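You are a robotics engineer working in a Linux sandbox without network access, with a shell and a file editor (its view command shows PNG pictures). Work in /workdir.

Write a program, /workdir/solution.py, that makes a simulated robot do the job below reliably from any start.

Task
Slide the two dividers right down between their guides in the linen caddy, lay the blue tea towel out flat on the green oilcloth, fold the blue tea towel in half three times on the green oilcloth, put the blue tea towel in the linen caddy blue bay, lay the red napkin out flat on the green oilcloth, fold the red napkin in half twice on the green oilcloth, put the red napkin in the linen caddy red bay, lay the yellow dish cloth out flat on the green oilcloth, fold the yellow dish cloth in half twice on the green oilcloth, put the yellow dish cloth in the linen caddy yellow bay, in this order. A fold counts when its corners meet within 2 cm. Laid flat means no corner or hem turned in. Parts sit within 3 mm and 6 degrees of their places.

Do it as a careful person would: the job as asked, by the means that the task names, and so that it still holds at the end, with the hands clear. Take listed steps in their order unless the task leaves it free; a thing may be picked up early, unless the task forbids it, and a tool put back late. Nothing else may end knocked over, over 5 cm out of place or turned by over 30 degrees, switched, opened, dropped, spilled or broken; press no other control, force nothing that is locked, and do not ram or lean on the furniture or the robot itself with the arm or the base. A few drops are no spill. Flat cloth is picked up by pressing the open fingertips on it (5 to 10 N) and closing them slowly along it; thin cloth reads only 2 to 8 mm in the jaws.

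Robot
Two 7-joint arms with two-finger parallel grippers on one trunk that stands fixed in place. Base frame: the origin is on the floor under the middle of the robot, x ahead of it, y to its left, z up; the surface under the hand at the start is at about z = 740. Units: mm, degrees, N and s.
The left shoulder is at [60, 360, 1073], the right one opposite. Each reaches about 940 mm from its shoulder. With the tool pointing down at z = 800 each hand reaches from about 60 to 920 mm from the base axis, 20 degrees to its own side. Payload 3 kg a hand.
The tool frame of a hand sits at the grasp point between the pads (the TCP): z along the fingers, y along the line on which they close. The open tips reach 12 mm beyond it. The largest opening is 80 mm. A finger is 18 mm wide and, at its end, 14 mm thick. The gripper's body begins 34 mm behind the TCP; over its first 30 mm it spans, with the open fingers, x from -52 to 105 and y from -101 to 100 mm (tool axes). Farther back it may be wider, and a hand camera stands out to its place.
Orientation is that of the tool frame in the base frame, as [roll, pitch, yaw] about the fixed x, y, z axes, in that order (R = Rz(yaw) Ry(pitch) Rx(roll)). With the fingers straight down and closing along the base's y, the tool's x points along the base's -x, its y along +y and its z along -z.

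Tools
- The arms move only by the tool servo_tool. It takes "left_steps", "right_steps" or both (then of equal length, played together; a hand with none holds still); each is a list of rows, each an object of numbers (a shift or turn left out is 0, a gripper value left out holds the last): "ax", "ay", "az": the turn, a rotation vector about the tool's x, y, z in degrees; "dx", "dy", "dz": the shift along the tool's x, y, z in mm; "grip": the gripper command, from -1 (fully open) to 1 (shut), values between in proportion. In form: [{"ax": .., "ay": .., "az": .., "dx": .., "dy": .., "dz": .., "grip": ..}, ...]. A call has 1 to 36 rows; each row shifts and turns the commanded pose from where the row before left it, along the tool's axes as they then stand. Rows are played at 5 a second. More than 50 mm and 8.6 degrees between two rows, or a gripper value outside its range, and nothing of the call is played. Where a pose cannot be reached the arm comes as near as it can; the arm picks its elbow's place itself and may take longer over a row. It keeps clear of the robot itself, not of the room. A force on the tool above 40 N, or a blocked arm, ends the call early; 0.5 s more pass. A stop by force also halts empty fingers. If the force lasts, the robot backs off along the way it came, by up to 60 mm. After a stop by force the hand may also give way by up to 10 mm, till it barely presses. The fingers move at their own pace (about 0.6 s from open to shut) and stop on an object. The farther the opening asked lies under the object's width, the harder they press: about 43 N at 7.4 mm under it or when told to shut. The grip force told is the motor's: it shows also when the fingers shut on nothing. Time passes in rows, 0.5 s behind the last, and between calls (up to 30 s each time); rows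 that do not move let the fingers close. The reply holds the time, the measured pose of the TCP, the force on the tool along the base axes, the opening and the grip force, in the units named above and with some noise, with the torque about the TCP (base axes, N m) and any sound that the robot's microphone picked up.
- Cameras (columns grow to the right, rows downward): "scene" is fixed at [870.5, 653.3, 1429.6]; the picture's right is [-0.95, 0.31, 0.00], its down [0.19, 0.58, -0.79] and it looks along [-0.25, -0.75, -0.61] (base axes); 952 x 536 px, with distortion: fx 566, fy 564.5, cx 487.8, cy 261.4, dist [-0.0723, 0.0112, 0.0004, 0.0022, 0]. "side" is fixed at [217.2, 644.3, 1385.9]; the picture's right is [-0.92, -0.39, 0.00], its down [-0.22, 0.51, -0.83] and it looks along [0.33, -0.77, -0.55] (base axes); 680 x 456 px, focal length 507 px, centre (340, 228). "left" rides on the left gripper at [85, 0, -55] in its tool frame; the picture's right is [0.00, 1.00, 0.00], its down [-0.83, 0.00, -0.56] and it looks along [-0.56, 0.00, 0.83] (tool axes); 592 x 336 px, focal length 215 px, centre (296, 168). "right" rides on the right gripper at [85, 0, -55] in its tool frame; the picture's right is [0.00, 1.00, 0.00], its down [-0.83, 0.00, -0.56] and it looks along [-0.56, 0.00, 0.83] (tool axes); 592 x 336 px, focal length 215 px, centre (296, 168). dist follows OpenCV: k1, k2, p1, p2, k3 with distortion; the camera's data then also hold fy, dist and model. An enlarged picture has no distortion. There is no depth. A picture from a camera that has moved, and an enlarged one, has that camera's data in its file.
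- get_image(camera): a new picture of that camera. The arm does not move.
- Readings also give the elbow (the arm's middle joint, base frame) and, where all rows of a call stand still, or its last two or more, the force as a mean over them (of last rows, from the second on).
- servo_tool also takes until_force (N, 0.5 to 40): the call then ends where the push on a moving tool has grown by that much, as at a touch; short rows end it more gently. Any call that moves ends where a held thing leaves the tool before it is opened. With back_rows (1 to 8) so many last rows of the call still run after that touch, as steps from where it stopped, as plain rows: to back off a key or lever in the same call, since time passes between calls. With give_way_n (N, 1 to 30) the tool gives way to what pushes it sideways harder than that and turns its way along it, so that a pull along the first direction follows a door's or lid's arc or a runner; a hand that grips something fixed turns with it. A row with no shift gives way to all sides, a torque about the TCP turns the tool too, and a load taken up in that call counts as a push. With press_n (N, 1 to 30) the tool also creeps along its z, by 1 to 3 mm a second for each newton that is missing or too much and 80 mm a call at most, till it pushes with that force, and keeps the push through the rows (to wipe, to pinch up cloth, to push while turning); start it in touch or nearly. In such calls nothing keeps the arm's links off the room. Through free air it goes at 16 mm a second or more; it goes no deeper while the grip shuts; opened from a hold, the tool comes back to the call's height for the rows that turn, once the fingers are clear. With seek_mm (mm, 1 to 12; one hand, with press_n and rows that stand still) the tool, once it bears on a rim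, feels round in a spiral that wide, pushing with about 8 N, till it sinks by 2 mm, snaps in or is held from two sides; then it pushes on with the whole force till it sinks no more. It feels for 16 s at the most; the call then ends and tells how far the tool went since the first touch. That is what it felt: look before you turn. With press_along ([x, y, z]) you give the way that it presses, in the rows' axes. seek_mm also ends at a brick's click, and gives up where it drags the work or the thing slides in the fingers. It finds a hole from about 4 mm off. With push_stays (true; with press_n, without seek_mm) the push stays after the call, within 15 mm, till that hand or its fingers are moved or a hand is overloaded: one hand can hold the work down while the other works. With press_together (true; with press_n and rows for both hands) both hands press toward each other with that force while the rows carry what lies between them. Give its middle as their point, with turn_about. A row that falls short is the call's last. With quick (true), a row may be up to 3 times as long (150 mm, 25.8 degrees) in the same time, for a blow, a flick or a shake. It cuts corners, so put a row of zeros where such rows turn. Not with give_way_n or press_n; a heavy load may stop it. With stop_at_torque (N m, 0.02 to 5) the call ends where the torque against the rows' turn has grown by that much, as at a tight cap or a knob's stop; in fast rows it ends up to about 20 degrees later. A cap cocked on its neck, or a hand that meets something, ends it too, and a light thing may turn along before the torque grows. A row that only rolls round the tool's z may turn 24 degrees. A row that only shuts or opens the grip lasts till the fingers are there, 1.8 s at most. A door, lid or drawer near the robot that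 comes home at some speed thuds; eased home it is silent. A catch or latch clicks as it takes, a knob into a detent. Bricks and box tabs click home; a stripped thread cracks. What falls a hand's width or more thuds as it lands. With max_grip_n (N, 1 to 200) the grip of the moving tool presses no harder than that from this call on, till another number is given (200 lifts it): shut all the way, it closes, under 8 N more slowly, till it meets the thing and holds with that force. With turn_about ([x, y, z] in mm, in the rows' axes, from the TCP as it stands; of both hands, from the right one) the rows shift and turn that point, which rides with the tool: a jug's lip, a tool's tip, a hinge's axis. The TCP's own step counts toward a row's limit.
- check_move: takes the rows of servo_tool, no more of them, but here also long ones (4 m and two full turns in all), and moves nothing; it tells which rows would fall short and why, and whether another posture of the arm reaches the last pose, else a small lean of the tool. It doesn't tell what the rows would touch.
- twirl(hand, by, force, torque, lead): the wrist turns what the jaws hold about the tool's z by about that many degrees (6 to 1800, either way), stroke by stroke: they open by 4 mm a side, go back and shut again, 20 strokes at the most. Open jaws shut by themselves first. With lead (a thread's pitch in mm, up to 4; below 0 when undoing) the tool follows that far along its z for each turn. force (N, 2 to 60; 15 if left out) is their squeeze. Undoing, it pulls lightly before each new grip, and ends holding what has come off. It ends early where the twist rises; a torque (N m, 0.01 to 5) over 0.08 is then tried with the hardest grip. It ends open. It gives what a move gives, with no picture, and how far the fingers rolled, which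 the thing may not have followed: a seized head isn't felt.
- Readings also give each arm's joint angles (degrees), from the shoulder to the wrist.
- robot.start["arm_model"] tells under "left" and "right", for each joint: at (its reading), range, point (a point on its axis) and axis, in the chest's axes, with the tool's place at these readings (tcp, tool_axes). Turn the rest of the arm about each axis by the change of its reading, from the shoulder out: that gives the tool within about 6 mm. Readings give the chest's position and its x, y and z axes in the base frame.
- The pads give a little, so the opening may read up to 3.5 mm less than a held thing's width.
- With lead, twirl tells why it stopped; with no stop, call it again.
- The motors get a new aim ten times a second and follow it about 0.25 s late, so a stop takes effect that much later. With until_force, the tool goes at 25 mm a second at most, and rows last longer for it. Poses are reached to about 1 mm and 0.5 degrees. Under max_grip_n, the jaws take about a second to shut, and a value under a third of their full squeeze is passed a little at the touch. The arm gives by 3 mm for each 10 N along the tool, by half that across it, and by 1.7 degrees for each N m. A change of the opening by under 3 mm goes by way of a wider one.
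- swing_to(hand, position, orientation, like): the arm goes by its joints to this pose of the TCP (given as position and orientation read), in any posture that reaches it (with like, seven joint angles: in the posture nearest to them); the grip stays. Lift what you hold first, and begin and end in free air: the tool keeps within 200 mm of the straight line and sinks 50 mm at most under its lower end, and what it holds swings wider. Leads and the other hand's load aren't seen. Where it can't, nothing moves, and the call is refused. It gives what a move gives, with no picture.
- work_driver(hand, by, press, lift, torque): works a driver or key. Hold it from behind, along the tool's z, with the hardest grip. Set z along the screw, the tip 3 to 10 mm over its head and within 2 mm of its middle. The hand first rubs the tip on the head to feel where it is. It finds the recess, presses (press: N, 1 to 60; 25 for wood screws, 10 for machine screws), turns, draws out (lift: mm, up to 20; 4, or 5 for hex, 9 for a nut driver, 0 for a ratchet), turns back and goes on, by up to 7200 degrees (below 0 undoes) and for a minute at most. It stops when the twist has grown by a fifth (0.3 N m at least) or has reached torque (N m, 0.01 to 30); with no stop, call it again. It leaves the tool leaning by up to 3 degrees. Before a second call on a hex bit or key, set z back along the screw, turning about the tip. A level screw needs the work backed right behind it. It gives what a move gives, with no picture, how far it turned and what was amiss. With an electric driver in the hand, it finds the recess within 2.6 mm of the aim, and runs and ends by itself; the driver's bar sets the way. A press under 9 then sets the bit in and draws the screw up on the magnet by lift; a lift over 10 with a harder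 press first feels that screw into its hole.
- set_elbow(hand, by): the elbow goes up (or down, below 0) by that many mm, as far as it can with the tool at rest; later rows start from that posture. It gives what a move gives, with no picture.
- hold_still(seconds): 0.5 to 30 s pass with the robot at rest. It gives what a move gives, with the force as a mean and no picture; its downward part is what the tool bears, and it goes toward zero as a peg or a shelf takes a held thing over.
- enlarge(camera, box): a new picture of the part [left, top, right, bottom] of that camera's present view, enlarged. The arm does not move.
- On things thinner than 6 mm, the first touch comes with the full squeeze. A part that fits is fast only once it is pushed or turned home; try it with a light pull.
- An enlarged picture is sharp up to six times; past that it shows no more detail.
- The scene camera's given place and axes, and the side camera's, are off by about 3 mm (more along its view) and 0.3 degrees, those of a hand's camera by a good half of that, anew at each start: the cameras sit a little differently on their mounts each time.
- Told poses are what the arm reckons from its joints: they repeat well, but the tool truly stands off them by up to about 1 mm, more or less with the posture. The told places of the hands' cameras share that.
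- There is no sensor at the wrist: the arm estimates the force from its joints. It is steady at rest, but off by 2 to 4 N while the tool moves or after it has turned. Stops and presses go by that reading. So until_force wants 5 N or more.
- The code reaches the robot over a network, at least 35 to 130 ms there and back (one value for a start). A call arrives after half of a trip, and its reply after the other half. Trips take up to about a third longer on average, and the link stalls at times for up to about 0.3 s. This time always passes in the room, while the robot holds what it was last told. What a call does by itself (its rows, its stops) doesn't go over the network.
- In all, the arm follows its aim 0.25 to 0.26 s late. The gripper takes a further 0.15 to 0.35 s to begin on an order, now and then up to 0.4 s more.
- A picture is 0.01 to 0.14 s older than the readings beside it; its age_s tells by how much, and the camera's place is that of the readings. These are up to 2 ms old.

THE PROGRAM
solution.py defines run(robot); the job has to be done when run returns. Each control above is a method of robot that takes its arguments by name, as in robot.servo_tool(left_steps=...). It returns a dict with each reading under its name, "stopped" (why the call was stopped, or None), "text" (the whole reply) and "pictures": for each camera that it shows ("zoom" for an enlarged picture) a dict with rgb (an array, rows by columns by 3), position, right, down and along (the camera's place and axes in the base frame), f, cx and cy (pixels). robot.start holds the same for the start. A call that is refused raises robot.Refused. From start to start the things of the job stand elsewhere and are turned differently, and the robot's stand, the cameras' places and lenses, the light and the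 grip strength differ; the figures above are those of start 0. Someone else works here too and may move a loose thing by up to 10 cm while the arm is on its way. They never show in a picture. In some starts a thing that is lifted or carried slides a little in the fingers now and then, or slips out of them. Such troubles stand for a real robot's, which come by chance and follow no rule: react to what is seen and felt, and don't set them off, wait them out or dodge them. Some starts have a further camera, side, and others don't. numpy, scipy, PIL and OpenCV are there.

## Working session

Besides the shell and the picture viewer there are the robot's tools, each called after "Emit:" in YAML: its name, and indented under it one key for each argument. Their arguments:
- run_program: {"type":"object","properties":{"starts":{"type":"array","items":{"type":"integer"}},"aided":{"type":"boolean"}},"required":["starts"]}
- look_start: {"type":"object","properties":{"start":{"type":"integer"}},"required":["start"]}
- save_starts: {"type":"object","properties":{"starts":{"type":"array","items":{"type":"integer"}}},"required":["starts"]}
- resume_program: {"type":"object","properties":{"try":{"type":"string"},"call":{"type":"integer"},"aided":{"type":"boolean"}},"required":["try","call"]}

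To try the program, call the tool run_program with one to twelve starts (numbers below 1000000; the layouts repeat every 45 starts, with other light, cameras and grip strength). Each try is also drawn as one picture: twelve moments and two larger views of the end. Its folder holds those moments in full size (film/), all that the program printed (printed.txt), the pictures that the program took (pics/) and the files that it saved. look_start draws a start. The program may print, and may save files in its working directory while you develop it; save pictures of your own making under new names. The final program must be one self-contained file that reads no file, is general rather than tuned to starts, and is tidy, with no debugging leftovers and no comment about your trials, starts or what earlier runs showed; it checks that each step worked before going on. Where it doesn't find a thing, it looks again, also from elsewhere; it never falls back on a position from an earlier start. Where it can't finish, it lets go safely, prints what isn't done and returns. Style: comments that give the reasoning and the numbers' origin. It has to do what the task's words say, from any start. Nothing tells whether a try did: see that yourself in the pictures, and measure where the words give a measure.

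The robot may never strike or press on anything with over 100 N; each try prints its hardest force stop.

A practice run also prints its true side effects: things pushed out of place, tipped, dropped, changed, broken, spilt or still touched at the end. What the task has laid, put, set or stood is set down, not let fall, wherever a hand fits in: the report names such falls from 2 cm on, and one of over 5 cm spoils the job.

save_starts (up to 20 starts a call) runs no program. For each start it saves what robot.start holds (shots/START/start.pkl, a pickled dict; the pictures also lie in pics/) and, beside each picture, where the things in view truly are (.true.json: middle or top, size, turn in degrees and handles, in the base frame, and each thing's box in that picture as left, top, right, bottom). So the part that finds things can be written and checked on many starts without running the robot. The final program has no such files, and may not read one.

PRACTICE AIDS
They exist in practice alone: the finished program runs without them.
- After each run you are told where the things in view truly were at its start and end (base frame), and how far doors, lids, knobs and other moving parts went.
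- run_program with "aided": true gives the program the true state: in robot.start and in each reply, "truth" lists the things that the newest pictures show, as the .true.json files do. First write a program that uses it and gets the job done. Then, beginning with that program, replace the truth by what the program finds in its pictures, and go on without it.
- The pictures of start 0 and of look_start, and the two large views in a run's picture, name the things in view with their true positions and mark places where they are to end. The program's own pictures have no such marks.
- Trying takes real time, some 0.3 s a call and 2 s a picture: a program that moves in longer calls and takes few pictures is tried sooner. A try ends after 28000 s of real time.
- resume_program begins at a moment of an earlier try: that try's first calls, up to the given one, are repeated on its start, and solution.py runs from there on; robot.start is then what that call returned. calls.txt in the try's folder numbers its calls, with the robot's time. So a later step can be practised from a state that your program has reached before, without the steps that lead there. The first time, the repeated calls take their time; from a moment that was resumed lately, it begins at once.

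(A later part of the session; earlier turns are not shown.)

Emit:
run_program:
  starts: [90,91,93,94,95,97,99,103,108,109,117,119]
  aided: true

```text
start 90: the program ran to its end; ended at 1103 s after 709 calls; force stops 8, the hardest at 40 N; side effects: blue towel is still touched; picture: runs/068_start90/film.png
truly, at the start (base frame, mm): divider middle [848.0, -209.0, 769.0], turned 127.0 degrees; divider middle [888.0, -179.0, 769.0], turned 127.0 degrees; blue tea towel middle [556.0, -70.0, 759.0], its own corners [[541.0, -189.0, 742.0], [501.0, -84.0, 741.0], [529.0, 46.0, 741.0], [687.0, -107.0, 746.0]], 26% lying open; green oilcloth top [571.0, -90.0, 740.0], turned 90.0 degrees; linen caddy blue bay top [476.0, -445.0, 746.0], turned 90.0 degrees; red napkin middle [502.0, 258.0, 763.0], its own corners [[526.0, 204.0, 741.0], [572.0, 306.0, 763.0], [511.0, 393.0, 741.0], [426.0, 203.0, 741.0]], 31% lying open; linen caddy red bay top [814.0, -445.0, 746.0], turned 90.0 degrees; yellow dish cloth middle [747.0, 242.0, 756.0], its own corners [[845.0, 228.0, 749.0], [793.0, 272.0, 741.0], [667.0, 241.0, 741.0], [727.0, 133.0, 741.0]], 26% lying open; linen caddy yellow bay top [636.0, -445.0, 746.0], turned 90.0 degrees; linen caddy middle [654.0, -445.0, 762.0], turned -90.0 degrees; green baguette pizza middle [566.0, 461.0, 761.0], turned 88.0 degrees; serving board middle [566.0, 495.0, 746.0], turned 90.0 degrees
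truly, at the end (base frame, mm): divider middle [553.0, -451.0, 769.0], turned 89.0 degrees; divider middle [721.0, -455.0, 769.0], turned 89.0 degrees; blue tea towel middle [496.0, -125.0, 750.0], its own corners [[633.0, -47.0, 741.0], [475.0, -311.0, 744.0], [586.0, -184.0, 742.0], [443.0, 18.0, 741.0]], 40% lying open; green oilcloth top [571.0, -90.0, 740.0], turned 90.0 degrees; linen caddy blue bay top [477.0, -450.0, 746.0], turned 89.0 degrees; red napkin middle [502.0, 258.0, 763.0], its own corners [[526.0, 204.0, 741.0], [572.0, 306.0, 763.0], [511.0, 393.0, 741.0], [426.0, 203.0, 741.0]], 31% lying open; linen caddy red bay top [815.0, -456.0, 746.0], turned 89.0 degrees; yellow dish cloth middle [750.0, 271.0, 755.0], its own corners [[848.0, 240.0, 749.0], [805.0, 289.0, 741.0], [656.0, 252.0, 741.0], [723.0, 171.0, 741.0]], 28% lying open; linen caddy yellow bay top [637.0, -453.0, 746.0], turned 89.0 degrees; linen caddy middle [655.0, -453.0, 762.0], turned -91.0 degrees; divider stand middle [848.0, -213.0, 750.0], turned 128.0 degrees
truly, parts that move: pizza box inner wall turns from 90 (shut) to 0 (open) degrees: -0 at the start, -0 to -0 on the way, -0 at the end

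start 91: the program ran to its end; ended at 1104 s after 679 calls; force stops 8, the hardest at 44 N; side effects: blue towel is still touched; picture: runs/068_start91/film.png
truly, at the start (base frame, mm): divider middle [740.0, -96.0, 769.0], turned 77.0 degrees; divider middle [789.0, -107.0, 769.0], turned 77.0 degrees; blue tea towel middle [516.0, -36.0, 760.0], its own corners [[488.0, -154.0, 744.0], [455.0, -51.0, 741.0], [514.0, 72.0, 741.0], [659.0, -30.0, 743.0]], 26% lying open; green oilcloth top [521.0, -40.0, 740.0], turned 90.0 degrees; linen caddy blue bay top [426.0, -395.0, 746.0], turned 90.0 degrees; red napkin middle [456.0, 312.0, 760.0], its own corners [[453.0, 243.0, 741.0], [533.0, 317.0, 744.0], [490.0, 445.0, 748.0], [356.0, 273.0, 741.0]], 29% lying open; linen caddy red bay top [764.0, -395.0, 746.0], turned 90.0 degrees; yellow dish cloth middle [699.0, 274.0, 757.0], its own corners [[794.0, 269.0, 749.0], [731.0, 305.0, 741.0], [692.0, 256.0, 784.0], [683.0, 179.0, 741.0]], 24% lying open; linen caddy yellow bay top [586.0, -395.0, 746.0], turned 90.0 degrees; divider stand middle [765.0, -102.0, 750.0], turned 77.0 degrees; linen caddy middle [604.0, -395.0, 762.0], turned -90.0 degrees; green baguette pizza middle [516.0, 511.0, 761.0], turned 88.0 degrees; serving board middle [516.0, 545.0, 746.0], turned 90.0 degrees; red baguette pizza middle [516.0, 579.0, 761.0], turned 93.0 degrees
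truly, at the end (base frame, mm): divider middle [502.0, -400.0, 769.0], turned 89.0 degrees; divider middle [670.0, -402.0, 769.0], turned 90.0 degrees; blue tea towel middle [273.0, -40.0, 858.0], its own corners [[254.0, 108.0, 761.0], [296.0, 100.0, 761.0], [284.0, -186.0, 760.0], [248.0, -180.0, 765.0]], 9% lying open; green oilcloth top [521.0, -40.0, 740.0], turned 90.0 degrees; linen caddy blue bay top [427.0, -400.0, 746.0], turned 89.0 degrees; red napkin middle [456.0, 312.0, 760.0], its own corners [[453.0, 243.0, 741.0], [533.0, 317.0, 744.0], [490.0, 445.0, 748.0], [356.0, 273.0, 741.0]], 29% lying open; linen caddy red bay top [765.0, -404.0, 746.0], turned 89.0 degrees; yellow dish cloth middle [703.0, 309.0, 754.0], its own corners [[790.0, 276.0, 749.0], [740.0, 329.0, 741.0], [695.0, 295.0, 779.0], [674.0, 223.0, 741.0]], 24% lying open; linen caddy yellow bay top [587.0, -402.0, 746.0], turned 89.0 degrees
truly, parts that move: pizza box inner wall turns from 90 (shut) to 0 (open) degrees: -0 at the start, -0 to -0 on the way, -0 at the end

start 93: the program ran to its end; ended at 938 s after 636 calls; force stops 1, the hardest at 40 N; side effects: blue towel on the floor; picture: runs/068_start93/film.png
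truly, at the start (base frame, mm): divider middle [853.0, -146.0, 769.0], turned 83.0 degrees; divider middle [902.0, -152.0, 769.0], turned 83.0 degrees; blue tea towel middle [644.0, -101.0, 758.0], its own corners [[604.0, -214.0, 742.0], [602.0, -99.0, 741.0], [692.0, -20.0, 741.0], [787.0, -167.0, 742.0]], 27% lying open; green oilcloth top [571.0, -90.0, 740.0], turned 90.0 degrees; linen caddy blue bay top [476.0, -445.0, 746.0], turned 90.0 degrees; red napkin middle [509.0, 199.0, 759.0], its own corners [[517.0, 115.0, 741.0], [598.0, 196.0, 768.0], [541.0, 328.0, 752.0], [432.0, 155.0, 741.0]], 28% lying open; linen caddy red bay top [814.0, -445.0, 746.0], turned 90.0 degrees; yellow dish cloth middle [739.0, 265.0, 754.0], its own corners [[854.0, 272.0, 753.0], [804.0, 287.0, 741.0], [624.0, 312.0, 741.0], [703.0, 159.0, 742.0]], 37% lying open; linen caddy yellow bay top [636.0, -445.0, 746.0], turned 90.0 degrees; linen caddy middle [654.0, -445.0, 762.0], turned -90.0 degrees; green baguette pizza middle [566.0, 461.0, 761.0], turned 88.0 degrees
truly, at the end (base frame, mm): divider middle [552.0, -450.0, 769.0], turned 91.0 degrees; divider middle [720.0, -447.0, 769.0], turned 91.0 degrees; blue tea towel middle [332.0, 10.0, 14.0], its own corners [[423.0, -112.0, 9.0], [384.0, 99.0, 1.0], [319.0, 238.0, 8.0], [281.0, -109.0, 29.0]], 29% lying open; green oilcloth top [571.0, -90.0, 740.0], turned 90.0 degrees; linen caddy blue bay top [476.0, -450.0, 746.0], turned 91.0 degrees; red napkin middle [819.0, -441.0, 751.0], its own corners [[756.0, -370.0, 748.0], [752.0, -379.0, 767.0], [740.0, -381.0, 765.0], [760.0, -372.0, 753.0]], 25% lying open; linen caddy red bay top [814.0, -446.0, 746.0], turned 91.0 degrees; yellow dish cloth middle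 [633.0, -445.0, 751.0], its own corners [[568.0, -384.0, 752.0], [571.0, -384.0, 753.0], [567.0, -392.0, 753.0], [587.0, -388.0, 754.0]], 26% lying open; linen caddy yellow bay top [636.0, -448.0, 746.0], turned 91.0 degrees; linen caddy middle [654.0, -448.0, 762.0], turned -89.0 degrees; divider stand middle [848.0, -145.0, 750.0], turned 84.0 degrees
truly, parts that move: pizza box inner wall turns from 90 (shut) to 0 (open) degrees: -0 at the start, -0 to -0 on the way, -0 at the end; pizza box wall top turns from 90 (shut) to 0 (open) degrees: -0 at the start, -0 to -0 on the way, -0 at the end; pizza box right front ear turns from 90 (shut) to 0 (open) degrees: -0 at the start, -0 to -0 on the way, -0 at the end

start 94: the program ran to its end; ended at 978 s after 597 calls; force stops 7, the hardest at 40 N; side effects: none; picture: runs/068_start94/film.png
truly, at the start (base frame, mm): divider middle [743.0, -165.0, 769.0], turned 114.0 degrees; divider middle [789.0, -145.0, 769.0], turned 114.0 degrees; blue tea towel middle [569.0, -84.0, 761.0], its own corners [[561.0, -205.0, 741.0], [514.0, -83.0, 741.0], [604.0, 4.0, 741.0], [689.0, -117.0, 742.0]], 23% lying open; green oilcloth top [521.0, -140.0, 740.0], turned 90.0 degrees; linen caddy blue bay top [426.0, -495.0, 746.0], turned 90.0 degrees; red napkin middle [435.0, 176.0, 759.0], its own corners [[459.0, 105.0, 741.0], [505.0, 221.0, 761.0], [427.0, 322.0, 741.0], [324.0, 135.0, 741.0]], 35% lying open; linen caddy red bay top [764.0, -495.0, 746.0], turned 90.0 degrees; yellow dish cloth middle [651.0, 212.0, 754.0], its own corners [[757.0, 233.0, 749.0], [696.0, 262.0, 741.0], [529.0, 198.0, 741.0], [681.0, 102.0, 742.0]], 37% lying open; linen caddy yellow bay top [586.0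, -495.0, 746.0], turned 90.0 degrees; linen caddy middle [604.0, -495.0, 762.0], turned -90.0 degrees; green baguette pizza middle [516.0, 411.0, 761.0], turned 88.0 degrees
truly, at the end (base frame, mm): divider middle [502.0, -503.0, 769.0], turned 89.0 degrees; divider middle [670.0, -506.0, 769.0], turned 89.0 degrees; blue tea towel middle [446.0, -502.0, 777.0], its own corners [[444.0, -481.0, 748.0], [454.0, -522.0, 747.0], [398.0, -537.0, 750.0], [466.0, -530.0, 749.0]], 15% lying open; green oilcloth top [521.0, -140.0, 740.0], turned 90.0 degrees; linen caddy blue bay top [426.0, -502.0, 746.0], turned 89.0 degrees; red napkin middle [433.0, 195.0, 754.0], its own corners [[454.0, 121.0, 741.0], [526.0, 225.0, 764.0], [426.0, 344.0, 741.0], [329.0, 123.0, 741.0]], 39% lying open; linen caddy red bay top [764.0, -508.0, 746.0], turned 89.0 degrees; yellow dish cloth middle [652.0, 212.0, 754.0], its own corners [[757.0, 232.0, 749.0], [696.0, 262.0, 741.0], [529.0, 198.0, 741.0], [687.0, 106.0, 742.0]], 37% lying open; linen caddy yellow bay top [586.0, -505.0, 746.0], turned 89.0 degrees; linen caddy middle [604.0, -505.0, 762.0], turned -91.0 degrees; divider stand middle [769.0, -153.0, 750.0], turned 115.0 degrees
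truly, parts that move: pizza box inner wall turns from 90 (shut) to 0 (open) degrees: -0 at the start, -0 to -0 on the way, -0 at the end

start 95: the program ran to its end; ended at 1101 s after 702 calls; force stops 13, the hardest at 40 N; side effects: blue towel is still touched; picture: runs/068_start95/film.png
truly, at the start (base frame, mm): divider middle [773.0, -162.0, 769.0], turned 78.0 degrees; divider middle [822.0, -172.0, 769.0], turned 78.0 degrees; blue tea towel middle [561.0, -103.0, 760.0], its own corners [[574.0, -227.0, 741.0], [502.0, -130.0, 741.0], [575.0, -14.0, 744.0], [609.0, -113.0, 772.0]], 25% lying open; green oilcloth top [521.0, -140.0, 740.0], turned 90.0 degrees; linen caddy blue bay top [426.0, -495.0, 746.0], turned 90.0 degrees; red napkin middle [439.0, 174.0, 757.0], its own corners [[445.0, 111.0, 741.0], [516.0, 203.0, 767.0], [466.0, 299.0, 741.0], [353.0, 126.0, 741.0]], 31% lying open; linen caddy red bay top [764.0, -495.0, 746.0], turned 90.0 degrees; yellow dish cloth middle [704.0, 177.0, 757.0], its own corners [[808.0, 184.0, 760.0], [748.0, 206.0, 743.0], [706.0, 157.0, 781.0], [686.0, 58.0, 753.0]], 26% lying open; linen caddy yellow bay top [586.0, -495.0, 746.0], turned 90.0 degrees; linen caddy middle [604.0, -495.0, 762.0], turned -90.0 degrees; green baguette pizza middle [516.0, 411.0, 761.0], turned 88.0 degrees; divider stand middle [798.0, -167.0, 750.0], turned 78.0 degrees
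truly, at the end (base frame, mm): divider middle [503.0, -495.0, 769.0], turned 90.0 degrees; divider middle [671.0, -495.0, 769.0], turned 90.0 degrees; blue tea towel middle [522.0, -169.0, 743.0], its own corners [[592.0, -374.0, 749.0], [579.0, 32.0, 745.0], [391.0, 35.0, 741.0], [417.0, -363.0, 743.0]], 80% lying open; green oilcloth top [521.0, -140.0, 740.0], turned 90.0 degrees; linen caddy blue bay top [426.0, -495.0, 746.0], turned 90.0 degrees; red napkin middle [439.0, 174.0, 757.0], its own corners [[445.0, 111.0, 741.0], [516.0, 203.0, 767.0], [466.0, 299.0, 741.0], [353.0, 126.0, 741.0]], 31% lying open; linen caddy red bay top [764.0, -495.0, 746.0], turned 90.0 degrees; yellow dish cloth middle [705.0, 212.0, 756.0], its own corners [[802.0, 177.0, 751.0], [753.0, 215.0, 743.0], [696.0, 202.0, 785.0], [669.0, 113.0, 742.0]], 26% lying open; linen caddy yellow bay top [586.0, -495.0, 746.0], turned 90.0 degrees; divider stand middle [798.0, -167.0, 750.0], turned 79.0 degrees; linen caddy middle [604.0, -495.0, 762.0], turned -90.0 degrees; green baguette pizza middle [516.0, 411.0, 761.0], turned 88.0 degrees; serving board middle [516.0, 445.0, 746.0], turned 90.0 degrees; red baguette pizza middle [516.0, 479.0, 761.0], turned 93.0 degrees

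start 97: the program ran to its end; ended at 1011 s after 664 calls; force stops 7, the hardest at 40 N; side effects: none; picture: runs/068_start97/film.png
truly, at the start (base frame, mm): divider middle [754.0, -278.0, 769.0], turned 95.0 degrees; divider middle [803.0, -273.0, 769.0], turned 95.0 degrees; blue tea towel middle [555.0, -158.0, 759.0], its own corners [[504.0, -269.0, 742.0], [502.0, -147.0, 741.0], [591.0, -59.0, 741.0], [684.0, -224.0, 743.0]], 27% lying open; green oilcloth top [521.0, -140.0, 740.0], turned 90.0 degrees; linen caddy blue bay top [426.0, -495.0, 746.0], turned 90.0 degrees; red napkin middle [439.0, 152.0, 757.0], its own corners [[453.0, 68.0, 741.0], [496.0, 188.0, 764.0], [456.0, 297.0, 753.0], [383.0, 146.0, 741.0]], 37% lying open; linen caddy red bay top [764.0, -495.0, 746.0], turned 90.0 degrees; yellow dish cloth middle [690.0, 189.0, 755.0], its own corners [[800.0, 207.0, 742.0], [734.0, 235.0, 741.0], [589.0, 221.0, 741.0], [705.0, 71.0, 742.0]], 38% lying open; linen caddy yellow bay top [586.0, -495.0, 746.0], turned 90.0 degrees; linen caddy middle [604.0, -495.0, 762.0], turned -90.0 degrees; green baguette pizza middle [516.0, 411.0, 761.0], turned 88.0 degrees; divider stand middle [779.0, -275.0, 750.0], turned 95.0 degrees; serving board middle [516.0, 445.0, 746.0], turned 90.0 degrees; red baguette pizza middle [516.0, 479.0, 761.0], turned 93.0 degrees
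truly, at the end (base frame, mm): divider middle [502.0, -493.0, 769.0], turned 90.0 degrees; divider middle [671.0, -493.0, 769.0], turned 90.0 degrees; blue tea towel middle [424.0, -496.0, 756.0], its own corners [[498.0, -545.0, 765.0], [482.0, -558.0, 766.0], [484.0, -551.0, 749.0], [483.0, -545.0, 751.0]], 14% lying open; green oilcloth top [521.0, -140.0, 740.0], turned 90.0 degrees; linen caddy blue bay top [426.0, -493.0, 746.0], turned 90.0 degrees; red napkin middle [442.0, 195.0, 753.0], its own corners [[452.0, 101.0, 741.0], [524.0, 210.0, 760.0], [473.0, 333.0, 741.0], [389.0, 208.0, 741.0]], 39% lying open; linen caddy red bay top [764.0, -494.0, 746.0], turned 90.0 degrees; yellow dish cloth middle [690.0, 210.0, 756.0], its own corners [[799.0, 204.0, 744.0], [734.0, 241.0, 741.0], [578.0, 225.0, 741.0], [707.0, 117.0, 742.0]], 34% lying open; linen caddy yellow bay top [586.0, -493.0, 746.0], turned 90.0 degrees; linen caddy middle [604.0, -493.0, 762.0], turned -90.0 degrees; divider stand middle [779.0, -275.0, 750.0], turned 96.0 degrees
truly, parts that move: pizza box inner wall turns from 90 (shut) to 0 (open) degrees: -0 at the start, -0 to -0 on the way, -0 at the end

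start 99: the program ran to its end; ended at 952 s after 676 calls; force stops 18, the hardest at 40 N; side effects: red napkin on the floor; blue towel on the floor; picture: runs/068_start99/film.png
truly, at the start (base frame, mm): divider middle [699.0, -87.0, 769.0], turned 103.0 degrees; divider middle [748.0, -76.0, 769.0], turned 103.0 degrees; blue tea towel middle [489.0, -73.0, 759.0], its own corners [[477.0, -210.0, 745.0], [439.0, -93.0, 741.0], [520.0, 7.0, 741.0], [627.0, -60.0, 743.0]], 29% lying open; green oilcloth top [471.0, -90.0, 740.0], turned 90.0 degrees; linen caddy blue bay top [376.0, -445.0, 746.0], turned 90.0 degrees; red napkin middle [377.0, 263.0, 755.0], its own corners [[400.0, 200.0, 741.0], [473.0, 283.0, 765.0], [408.0, 399.0, 741.0], [295.0, 246.0, 741.0]], 36% lying open; linen caddy red bay top [714.0, -445.0, 746.0], turned 90.0 degrees; yellow dish cloth middle [666.0, 287.0, 755.0], its own corners [[764.0, 316.0, 745.0], [707.0, 322.0, 742.0], [661.0, 270.0, 775.0], [684.0, 181.0, 742.0]], 28% lying open; linen caddy yellow bay top [536.0, -445.0, 746.0], turned 90.0 degrees; linen caddy middle [554.0, -445.0, 762.0], turned -90.0 degrees; divider stand middle [724.0, -81.0, 750.0], turned 103.0 degrees; green baguette pizza middle [466.0, 461.0, 761.0], turned 88.0 degrees
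truly, at the end (base frame, mm): divider middle [453.0, -452.0, 769.0], turned 89.0 degrees; divider middle [621.0, -454.0, 769.0], turned 89.0 degrees; blue tea towel middle [255.0, 141.0, 17.0], its own corners [[264.0, 234.0, 29.0], [269.0, -44.0, 2.0], [280.0, 154.0, 1.0], [260.0, 270.0, 15.0]], 23% lying open; green oilcloth top [471.0, -90.0, 740.0], turned 90.0 degrees; linen caddy blue bay top [377.0, -450.0, 746.0], turned 89.0 degrees; red napkin middle [254.0, 51.0, 51.0], its own corners [[139.0, -63.0, 51.0], [351.0, 23.0, 6.0], [364.0, 174.0, 1.0], [194.0, -9.0, 49.0]], 35% lying open; linen caddy red bay top [715.0, -456.0, 746.0], turned 89.0 degrees; yellow dish cloth middle [666.0, 287.0, 755.0], its own corners [[764.0, 316.0, 745.0], [707.0, 322.0, 742.0], [661.0, 270.0, 775.0], [684.0, 181.0, 742.0]], 28% lying open; linen caddy yellow bay top [537.0, -453.0, 746.0], turned 89.0 degrees; linen caddy middle [555.0, -453.0, 762.0], turned -91.0 degrees; divider stand middle [723.0, -82.0, 750.0], turned 104.0 degrees
truly, parts that move: pizza box inner wall turns from 90 (shut) to 0 (open) degrees: -0 at the start, -0 to -0 on the way, -0 at the end; pizza box wall top turns from 90 (shut) to 0 (open) degrees: -0 at the start, -0 to -0 on the way, -0 at the end; pizza box front wall turns from 90 (shut) to 0 (open) degrees: -0 at the start, -0 to -0 on the way, -0 at the end

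start 103: the program ran to its end; ended at 1032 s after 668 calls; force stops 0; side effects: none; picture: runs/068_start103/film.png
truly, at the start (base frame, mm): divider middle [835.0, -134.0, 769.0], turned 124.0 degrees; divider middle [876.0, -106.0, 769.0], turned 124.0 degrees; blue tea towel middle [589.0, -53.0, 760.0], its own corners [[556.0, -169.0, 749.0], [537.0, -52.0, 741.0], [592.0, 57.0, 741.0], [714.0, -97.0, 741.0]], 24% lying open; green oilcloth top [571.0, -40.0, 740.0], turned 90.0 degrees; linen caddy blue bay top [476.0, -395.0, 746.0], turned 90.0 degrees; red napkin middle [487.0, 274.0, 756.0], its own corners [[493.0, 250.0, 741.0], [565.0, 301.0, 765.0], [496.0, 413.0, 741.0], [383.0, 241.0, 743.0]], 33% lying open; linen caddy red bay top [814.0, -395.0, 746.0], turned 90.0 degrees; yellow dish cloth middle [754.0, 322.0, 752.0], its own corners [[857.0, 346.0, 748.0], [797.0, 359.0, 741.0], [709.0, 242.0, 741.0], [768.0, 218.0, 742.0]], 33% lying open; linen caddy yellow bay top [636.0, -395.0, 746.0], turned 90.0 degrees; green baguette pizza middle [566.0, 511.0, 761.0], turned 88.0 degrees; linen caddy middle [654.0, -395.0, 762.0], turned -90.0 degrees; serving board middle [566.0, 545.0, 746.0], turned 90.0 degrees; red baguette pizza middle [566.0, 579.0, 761.0], turned 93.0 degrees
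truly, at the end (base frame, mm): divider middle [552.0, -397.0, 769.0], turned 90.0 degrees; divider middle [719.0, -398.0, 769.0], turned 90.0 degrees; blue tea towel middle [465.0, -387.0, 763.0], its own corners [[522.0, -408.0, 749.0], [519.0, -380.0, 756.0], [545.0, -384.0, 747.0], [534.0, -397.0, 747.0]], 13% lying open; green oilcloth top [571.0, -40.0, 740.0], turned 90.0 degrees; linen caddy blue bay top [475.0, -397.0, 746.0], turned 90.0 degrees; red napkin middle [487.0, 274.0, 756.0], its own corners [[493.0, 250.0, 741.0], [565.0, 301.0, 765.0], [496.0, 413.0, 741.0], [383.0, 241.0, 743.0]], 33% lying open; linen caddy red bay top [813.0, -398.0, 746.0], turned 90.0 degrees; yellow dish cloth middle [754.0, 322.0, 752.0], its own corners [[857.0, 346.0, 748.0], [797.0, 359.0, 741.0], [709.0, 242.0, 741.0], [768.0, 218.0, 742.0]], 33% lying open; linen caddy yellow bay top [635.0, -398.0, 746.0], turned 90.0 degrees; linen caddy middle [653.0, -398.0, 762.0], turned -90.0 degrees; divider stand middle [834.0, -134.0, 750.0], turned 125.0 degrees

start 108: the program ran to its end; ended at 919 s after 607 calls; force stops 8, the hardest at 40 N; side effects: none; picture: runs/068_start108/film.png
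truly, at the start (base frame, mm): divider middle [790.0, -209.0, 769.0], turned 109.0 degrees; divider middle [837.0, -192.0, 769.0], turned 109.0 degrees; blue tea towel middle [558.0, -111.0, 761.0], its own corners [[556.0, -229.0, 741.0], [511.0, -116.0, 741.0], [598.0, -30.0, 741.0], [635.0, -138.0, 744.0]], 25% lying open; green oilcloth top [521.0, -90.0, 740.0], turned 90.0 degrees; linen caddy blue bay top [426.0, -445.0, 746.0], turned 90.0 degrees; red napkin middle [446.0, 200.0, 756.0], its own corners [[467.0, 144.0, 741.0], [534.0, 221.0, 761.0], [441.0, 349.0, 741.0], [328.0, 179.0, 741.0]], 38% lying open; linen caddy red bay top [764.0, -445.0, 746.0], turned 90.0 degrees; yellow dish cloth middle [703.0, 219.0, 751.0], its own corners [[820.0, 209.0, 745.0], [760.0, 244.0, 741.0], [632.0, 171.0, 741.0], [693.0, 112.0, 742.0]], 37% lying open; linen caddy yellow bay top [586.0, -445.0, 746.0], turned 90.0 degrees; linen caddy middle [604.0, -445.0, 762.0], turned -90.0 degrees; green baguette pizza middle [516.0, 461.0, 761.0], turned 88.0 degrees; divider stand middle [814.0, -200.0, 750.0], turned 109.0 degrees; serving board middle [516.0, 495.0, 746.0], turned 90.0 degrees
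truly, at the end (base frame, mm): divider middle [503.0, -444.0, 769.0], turned 90.0 degrees; divider middle [671.0, -444.0, 769.0], turned 90.0 degrees; blue tea towel middle [343.0, 175.0, 715.0], its own corners [[497.0, 283.0, 741.0], [332.0, 60.0, 746.0], [268.0, 154.0, 545.0], [297.0, 312.0, 668.0]], 38% lying open; green oilcloth top [521.0, -90.0, 740.0], turned 90.0 degrees; linen caddy blue bay top [426.0, -445.0, 746.0], turned 90.0 degrees; red napkin middle [763.0, -435.0, 757.0], its own corners [[675.0, -384.0, 750.0], [705.0, -376.0, 751.0], [702.0, -379.0, 749.0], [736.0, -381.0, 766.0]], 21% lying open; linen caddy red bay top [764.0, -445.0, 746.0], turned 90.0 degrees; yellow dish cloth middle [600.0, -428.0, 756.0], its own corners [[507.0, -391.0, 765.0], [507.0, -400.0, 762.0], [622.0, -352.0, 769.0], [636.0, -352.0, 763.0]], 28% lying open; linen caddy yellow bay top [586.0, -445.0, 746.0], turned 90.0 degrees; linen caddy middle [604.0, -445.0, 762.0], turned -90.0 degrees; divider stand middle [818.0, -201.0, 750.0], turned 110.0 degrees
truly, parts that move: pizza box inner wall turns from 90 (shut) to 0 (open) degrees: -0 at the start, -0 to -0 on the way, -0 at the end; pizza box wall top turns from 90 (shut) to 0 (open) degrees: -0 at the start, -0 to -0 on the way, -0 at the end; pizza box front wall turns from 90 (shut) to 0 (open) degrees: -0 at the start, -0 to -0 on the way, -0 at the end

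start 109: the program ran to its end; ended at 1100 s after 715 calls; force stops 17, the hardest at 40 N; side effects: yellow cloth is still touched; picture: runs/068_start109/film.png
truly, at the start (base frame, mm): divider middle [684.0, -87.0, 769.0], turned 99.0 degrees; divider middle [734.0, -79.0, 769.0], turned 99.0 degrees; blue tea towel middle [523.0, -88.0, 759.0], its own corners [[474.0, -194.0, 748.0], [471.0, -88.0, 741.0], [552.0, 15.0, 741.0], [643.0, -144.0, 742.0]], 25% lying open; green oilcloth top [471.0, -90.0, 740.0], turned 90.0 degrees; linen caddy blue bay top [376.0, -445.0, 746.0], turned 90.0 degrees; red napkin middle [401.0, 230.0, 757.0], its own corners [[410.0, 134.0, 741.0], [483.0, 245.0, 763.0], [446.0, 299.0, 746.0], [313.0, 168.0, 741.0]], 30% lying open; linen caddy red bay top [714.0, -445.0, 746.0], turned 90.0 degrees; yellow dish cloth middle [655.0, 229.0, 753.0], its own corners [[741.0, 278.0, 749.0], [691.0, 281.0, 742.0], [563.0, 177.0, 741.0], [698.0, 125.0, 742.0]], 32% lying open; linen caddy yellow bay top [536.0, -445.0, 746.0], turned 90.0 degrees; linen caddy middle [554.0, -445.0, 762.0], turned -90.0 degrees; divider stand middle [709.0, -83.0, 750.0], turned 99.0 degrees; green baguette pizza middle [466.0, 461.0, 761.0], turned 88.0 degrees; serving board middle [466.0, 495.0, 746.0], turned 90.0 degrees
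truly, at the end (base frame, mm): divider middle [452.0, -445.0, 769.0], turned 90.0 degrees; divider middle [620.0, -445.0, 769.0], turned 90.0 degrees; blue tea towel middle [361.0, 192.0, 746.0], its own corners [[505.0, 223.0, 741.0], [236.0, 179.0, 665.0], [342.0, 98.0, 741.0], [486.0, 346.0, 741.0]], 42% lying open; green oilcloth top [471.0, -90.0, 740.0], turned 90.0 degrees; linen caddy blue bay top [376.0, -445.0, 746.0], turned 90.0 degrees; red napkin middle [508.0, -190.0, 749.0], its own corners [[506.0, -201.0, 758.0], [431.0, -166.0, 753.0], [601.0, -225.0, 741.0], [582.0, -218.0, 741.0]], 22% lying open; linen caddy red bay top [714.0, -445.0, 746.0], turned 90.0 degrees; yellow dish cloth middle [517.0, -129.0, 749.0], its own corners [[627.0, -64.0, 741.0], [399.0, -15.0, 741.0], [407.0, -256.0, 741.0], [612.0, -215.0, 751.0]], 81% lying open; linen caddy yellow bay top [536.0, -445.0, 746.0], turned 90.0 degrees; divider stand middle [710.0, -83.0, 750.0], turned 100.0 degrees; linen caddy middle [554.0, -445.0, 762.0], turned -90.0 degrees; green baguette pizza middle [466.0, 461.0, 761.0], turned 88.0 degrees; serving board middle [466.0, 495.0, 746.0], turned 90.0 degrees; red baguette pizza middle [466.0, 529.0, 761.0], turned 93.0 degrees
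truly, parts that move: pizza box inner wall turns from 90 (shut) to 0 (open) degrees: -0 at the start, -0 to -0 on the way, -0 at the end; pizza box wall top turns from 90 (shut) to 0 (open) degrees: -0 at the start, -0 to -0 on the way, -0 at the end

start 117: the program ran to its end; ended at 1102 s after 714 calls; force stops 12, the hardest at 40 N; side effects: yellow cloth is still touched; picture: runs/068_start117/film.png
truly, at the start (base frame, mm): divider middle [797.0, -247.0, 769.0], turned 68.0 degrees; divider middle [844.0, -265.0, 769.0], turned 68.0 degrees; blue tea towel middle [515.0, -111.0, 761.0], its own corners [[477.0, -211.0, 747.0], [477.0, -111.0, 741.0], [505.0, -13.0, 741.0], [603.0, -208.0, 743.0]], 22% lying open; green oilcloth top [521.0, -140.0, 740.0], turned 90.0 degrees; linen caddy blue bay top [426.0, -495.0, 746.0], turned 90.0 degrees; red napkin middle [450.0, 225.0, 757.0], its own corners [[459.0, 177.0, 741.0], [540.0, 241.0, 756.0], [474.0, 364.0, 741.0], [346.0, 191.0, 741.0]], 34% lying open; linen caddy red bay top [764.0, -495.0, 746.0], turned 90.0 degrees; yellow dish cloth middle [719.0, 204.0, 755.0], its own corners [[819.0, 237.0, 752.0], [763.0, 243.0, 741.0], [719.0, 162.0, 767.0], [717.0, 86.0, 747.0]], 28% lying open; linen caddy yellow bay top [586.0, -495.0, 746.0], turned 90.0 degrees; linen caddy middle [604.0, -495.0, 762.0], turned -90.0 degrees; green baguette pizza middle [516.0, 411.0, 761.0], turned 88.0 degrees; divider stand middle [820.0, -256.0, 750.0], turned 68.0 degrees
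truly, at the end (base frame, mm): divider middle [502.0, -494.0, 769.0], turned 90.0 degrees; divider middle [670.0, -495.0, 769.0], turned 90.0 degrees; blue tea towel middle [655.0, 24.0, 751.0], its own corners [[724.0, 132.0, 741.0], [630.0, 75.0, 759.0], [535.0, 105.0, 741.0], [671.0, -62.0, 741.0]], 29% lying open; green oilcloth top [521.0, -140.0, 740.0], turned 90.0 degrees; linen caddy blue bay top [426.0, -495.0, 746.0], turned 90.0 degrees; red napkin middle [524.0, 12.0, 750.0], its own corners [[560.0, -93.0, 743.0], [560.0, -43.0, 761.0], [485.0, -27.0, 741.0], [538.0, 88.0, 741.0]], 25% lying open; linen caddy red bay top [764.0, -495.0, 746.0], turned 90.0 degrees; yellow dish cloth middle [547.0, -145.0, 966.0], its own corners [[539.0, -4.0, 991.0], [552.0, -130.0, 882.0], [533.0, -331.0, 997.0], [592.0, -183.0, 911.0]], 18% lying open; linen caddy yellow bay top [586.0, -495.0, 746.0], turned 90.0 degrees; linen caddy middle [604.0, -495.0, 762.0], turned -90.0 degrees; divider stand middle [824.0, -257.0, 750.0], turned 70.0 degrees
truly, parts that move: pizza box inner wall turns from 90 (shut) to 0 (open) degrees: -0 at the start, -0 to -0 on the way, -0 at the end; pizza box wall top turns from 90 (shut) to 0 (open) degrees: -0 at the start, -0 to -0 on the way, -0 at the end; pizza box left front ear turns from 90 (shut) to 0 (open) degrees: -0 at the start, -0 to -0 on the way, -0 at the end

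start 119: the program ran to its end; ended at 1101 s after 674 calls; force stops 12, the hardest at 40 N; side effects: none; picture: runs/068_start119/film.png
truly, at the start (base frame, mm): divider middle [785.0, -145.0, 769.0], turned 73.0 degrees; divider middle [833.0, -160.0, 769.0], turned 73.0 degrees; blue tea towel middle [555.0, -49.0, 762.0], its own corners [[526.0, -179.0, 745.0], [508.0, -65.0, 741.0], [589.0, 26.0, 741.0], [626.0, -114.0, 752.0]], 26% lying open; green oilcloth top [521.0, -40.0, 740.0], turned 90.0 degrees; linen caddy blue bay top [426.0, -395.0, 746.0], turned 90.0 degrees; red napkin middle [455.0, 229.0, 756.0], its own corners [[463.0, 180.0, 741.0], [545.0, 257.0, 764.0], [454.0, 359.0, 741.0], [348.0, 197.0, 741.0]], 32% lying open; linen caddy red bay top [764.0, -395.0, 746.0], turned 90.0 degrees; yellow dish cloth middle [705.0, 264.0, 754.0], its own corners [[817.0, 304.0, 746.0], [759.0, 303.0, 741.0], [567.0, 241.0, 741.0], [720.0, 151.0, 742.0]], 41% lying open; linen caddy yellow bay top [586.0, -395.0, 746.0], turned 90.0 degrees; linen caddy middle [604.0, -395.0, 762.0], turned -90.0 degrees; divider stand middle [809.0, -152.0, 750.0], turned 73.0 degrees; green baguette pizza middle [516.0, 511.0, 761.0], turned 88.0 degrees
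truly, at the end (base frame, mm): divider middle [502.0, -394.0, 769.0], turned 90.0 degrees; divider middle [671.0, -394.0, 769.0], turned 90.0 degrees; blue tea towel middle [469.0, 170.0, 744.0], its own corners [[695.0, 79.0, 751.0], [302.0, 52.0, 741.0], [300.0, 259.0, 686.0], [579.0, 321.0, 741.0]], 74% lying open; green oilcloth top [521.0, -40.0, 740.0], turned 90.0 degrees; linen caddy blue bay top [426.0, -395.0, 746.0], turned 90.0 degrees; red napkin middle [389.0, -50.0, 740.0], its own corners [[309.0, -192.0, 692.0], [529.0, -182.0, 746.0], [515.0, 97.0, 742.0], [304.0, 70.0, 742.0]], 79% lying open; linen caddy red bay top [764.0, -395.0, 746.0], turned 90.0 degrees; yellow dish cloth middle [703.0, 294.0, 754.0], its own corners [[816.0, 300.0, 746.0], [760.0, 305.0, 741.0], [571.0, 273.0, 741.0], [710.0, 218.0, 742.0]], 33% lying open; linen caddy yellow bay top [586.0, -395.0, 746.0], turned 90.0 degrees; linen caddy middle [604.0, -395.0, 762.0], turned -90.0 degrees
truly, parts that move: pizza box inner wall turns from 90 (shut) to 0 (open) degrees: -0 at the start, -0 to -0 on the way, -0 at the end
```

```bash
cd /workdir; python3 dev/an34.py 068
```

```text
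90 b 25 H24 d37 D+61 D!29 A-35 D+73 A!67 D-67 A+68 D+54 d36 D+54 A-61 A+89 D+58 A-87 A+90 A-87 i98 c98 FLAT477s |M1:5 |M2:293 |M4:296 |M4:35 |R  towel came out uneven| b14 d19 d30 D+44 A-50 D+64 D-66 D+79 A-77 i98 c99 c99 c98 FLAT868s |M1:4 |M2:290 |M4:22 |R  towel came out uneven| b13 d24 d39 A-41
91 b 26 H26 d24 d25 d25 d27 d39 D+56 A-86 A+91 A-82 i99 c98 FLAT260s |M1:6 |M2:282 |M4:25 |R  towel came out uneven| b15 d21 d40 A-50 D+56 D-60 A+90 A-85 i100 b100 FLAT560s |M1:9 |M2:288 |M4:27 |R  towel came out uneven| b16 d16 d24 d30 D+38 D-55 A+74 A-73 i100 b100 A+101 b100 A-76 i94 w87 i99 b98 F-84 w72 i101 c101 c100 FLAT1029s
93 b 25 H25 d!25 d35 D+54 A-90 w80 i99 c98 w82 i100 c98 w89 i100 100 b100 A+96 w87 i101 c99 c98 c98 w86 i101 |X not be laid flat b101
93 r 6 30 31 d54 H53 H43 H39 D+58 A-97 c96 o99 w84 i100 FLAT146s |M1:17 |M2:301 |M2:299 |M2:19 |S:22
93 y s34 28 d38 A+46 D+45 D+45 D+52 A-89 w75 i97 FLAT175s |M1:9 |M2:18 |S:20
94 b 23 H23 d30 D+52 D-74 A-72 i94 94 94 94 w86 i97 b97 w84 i100 c99 FLAT192s |M1:2 |M2:290 |M4:24 |R  towel came out uneven| b14 d30 A+26 D!42 D-54 A+89 D+59 D-62 D+77 A-80 i98 b98 A!29 D+42 D-47 D-47 d!19 i18 d!18 d24 d31 D!42 D+53 D-55 |X not be laid flat D+40
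95 b 25 H25 d27 d24 d28 D+82 A-82 i100 FLAT159s |M1:4 |M2:291 |M4:94 |R  towel came out uneven| b20 d27 d25 d45 A-58 A+96 w85 i100 c99 w84 i100 c99 c100 w84 i100 FLAT475s |M1:3 |M2:284 |M4:291 |M4:36 |R  towel came out uneven| b16 d17 d28 d35 D+58 A-91 c92 c94 c95 b95 A-79 i99 c98 b98 A+95 c95 b95 F+85 c85 c84 w75 i85 c85 w75 |X not be laid flat i81
97 b 26 H26 H26 d!25 d27 d50 D+92 92 92 92 b93 w85 i97 A-82 i99 FLAT216s |M1:8 |M2:293 |M4:24 |R  towel came out uneven| b14 d28 D+70 A-76 i97 96 96 97 b96 A+93 b93 A-84 i99 c98 FLAT480s |M1:2 |M2:290 |M4:22 |R  towel came out uneven| b14 d17 d38 D-!53 A-55 A+63 D-73 A+88 A-80 i94 w89 i99 c99 b99 c99 FLAT821s |M1:8 |M2:290 |M4:22 |R  towel came out uneven| |X be folded neatly b14
99 b 28 d38 D+55 A-92 b95 c97 w81 i99 c100 A-82 i100 b100 A+90 b93 w83 i100 F!41 D+57 D-94 c96 c97 w83 i99 c100 |X not be laid flat w78
99 r 28 34 d45 H45 i56 H55 H55 A-75 |X not be laid flat
103 b 22 d28 A-43 D+59 D+33 D+29 A+32 D-38 d30 A!34 A-47 D!31 D+46 A-73 A+97 c99 w82 i99 c98 w82 i100 c98 w82 i100 FLAT475s |M1:35 |R  towel came out uneven| b52 A-41 A+56 A-92 A-77 i100 c98 FLAT623s |M1:4 |M2:290 |M4:105 |R  towel came out uneven| b18 d39 D-51 A+86 A-82 i100 100 100 b100 100 A+99 b100 c100 FLAT865s |M1:2 |M2:278 |M4:36 |R  towel came out uneven| |X be folded neatly b13
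108 b 24 H24 H24 d47 D-52 A+91 d34 A+79 A-77 i94 w80 i94 b94 w81 i95 A+88 b87 A-77 i94 95 95 w80 i95 b94 |X not be laid flat w77
108 r 7 31 40 d33 H36 H36 i55 H55 D-63 A+96 w78 i98 FLAT142s |M1:18 |M2:43 |S:61
108 y s32 31 d53 D+71 A-72 i100 FLAT91s |M1:5 |M2:27 |S:138
109 b 24 H24 H24 d41 D-51 A+69 A-62 i74 A-60 i79 A-63 i78 A-89 A-80 i93 b93 A+88 b89 w87 i99 99 98 98 A-85 |X not be laid flat i100
109 r 30 33 d35 H34 H28 H26 d35 A-48 A+88 w82 i93 c95 c96 96 o93 w79 i98 b98 A-69 i89 89 89 89 o84 w58 |X not be laid flat i78
109 y 29 28 d41 H39 i40 H37 H27 d29 d37 D+50 D!38 D-70 A+86
117 b 21 d30 D+45 A!36 D+66 A-59 i81 A-66 i85 A-71 i85 b85 A-82 i98 w82 i98 c98 w83 i98 c98 w83 i99 c98 b96 |X not be laid flat A+91
117 r 29 33 d42 H41 H38 H20 33 38 d61 A+77 A-64 i82 A+80 A-68 i86 86 86 86 o79 A-76 i94 A+85 86 86 86 o80 A-71 |X not be laid flat i80
117 y 26 19 d45 H43 H41 i44 H38 d32 d44 A-46 D+43 d35 d38 d38 D!38
119 b 26 H25 H26 d30 D-46 A+86 A+95 b97 c98 FLAT150s |M1:6 |M2:289 |M4:36 |R  towel came out uneven| b15 d19 d29 D!32 D-34 A-29 D+50 A-61 A-54 i61 D+54 A-55 D+53 d44 D+41 D-57 A+61 A-67 i94 w82 i99 c99 w81 i99 |X not be laid flat b99
119 r 27 31 d41 H40 H35 H33 d24 d33 D+32 D+46 D!54 D+68
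```

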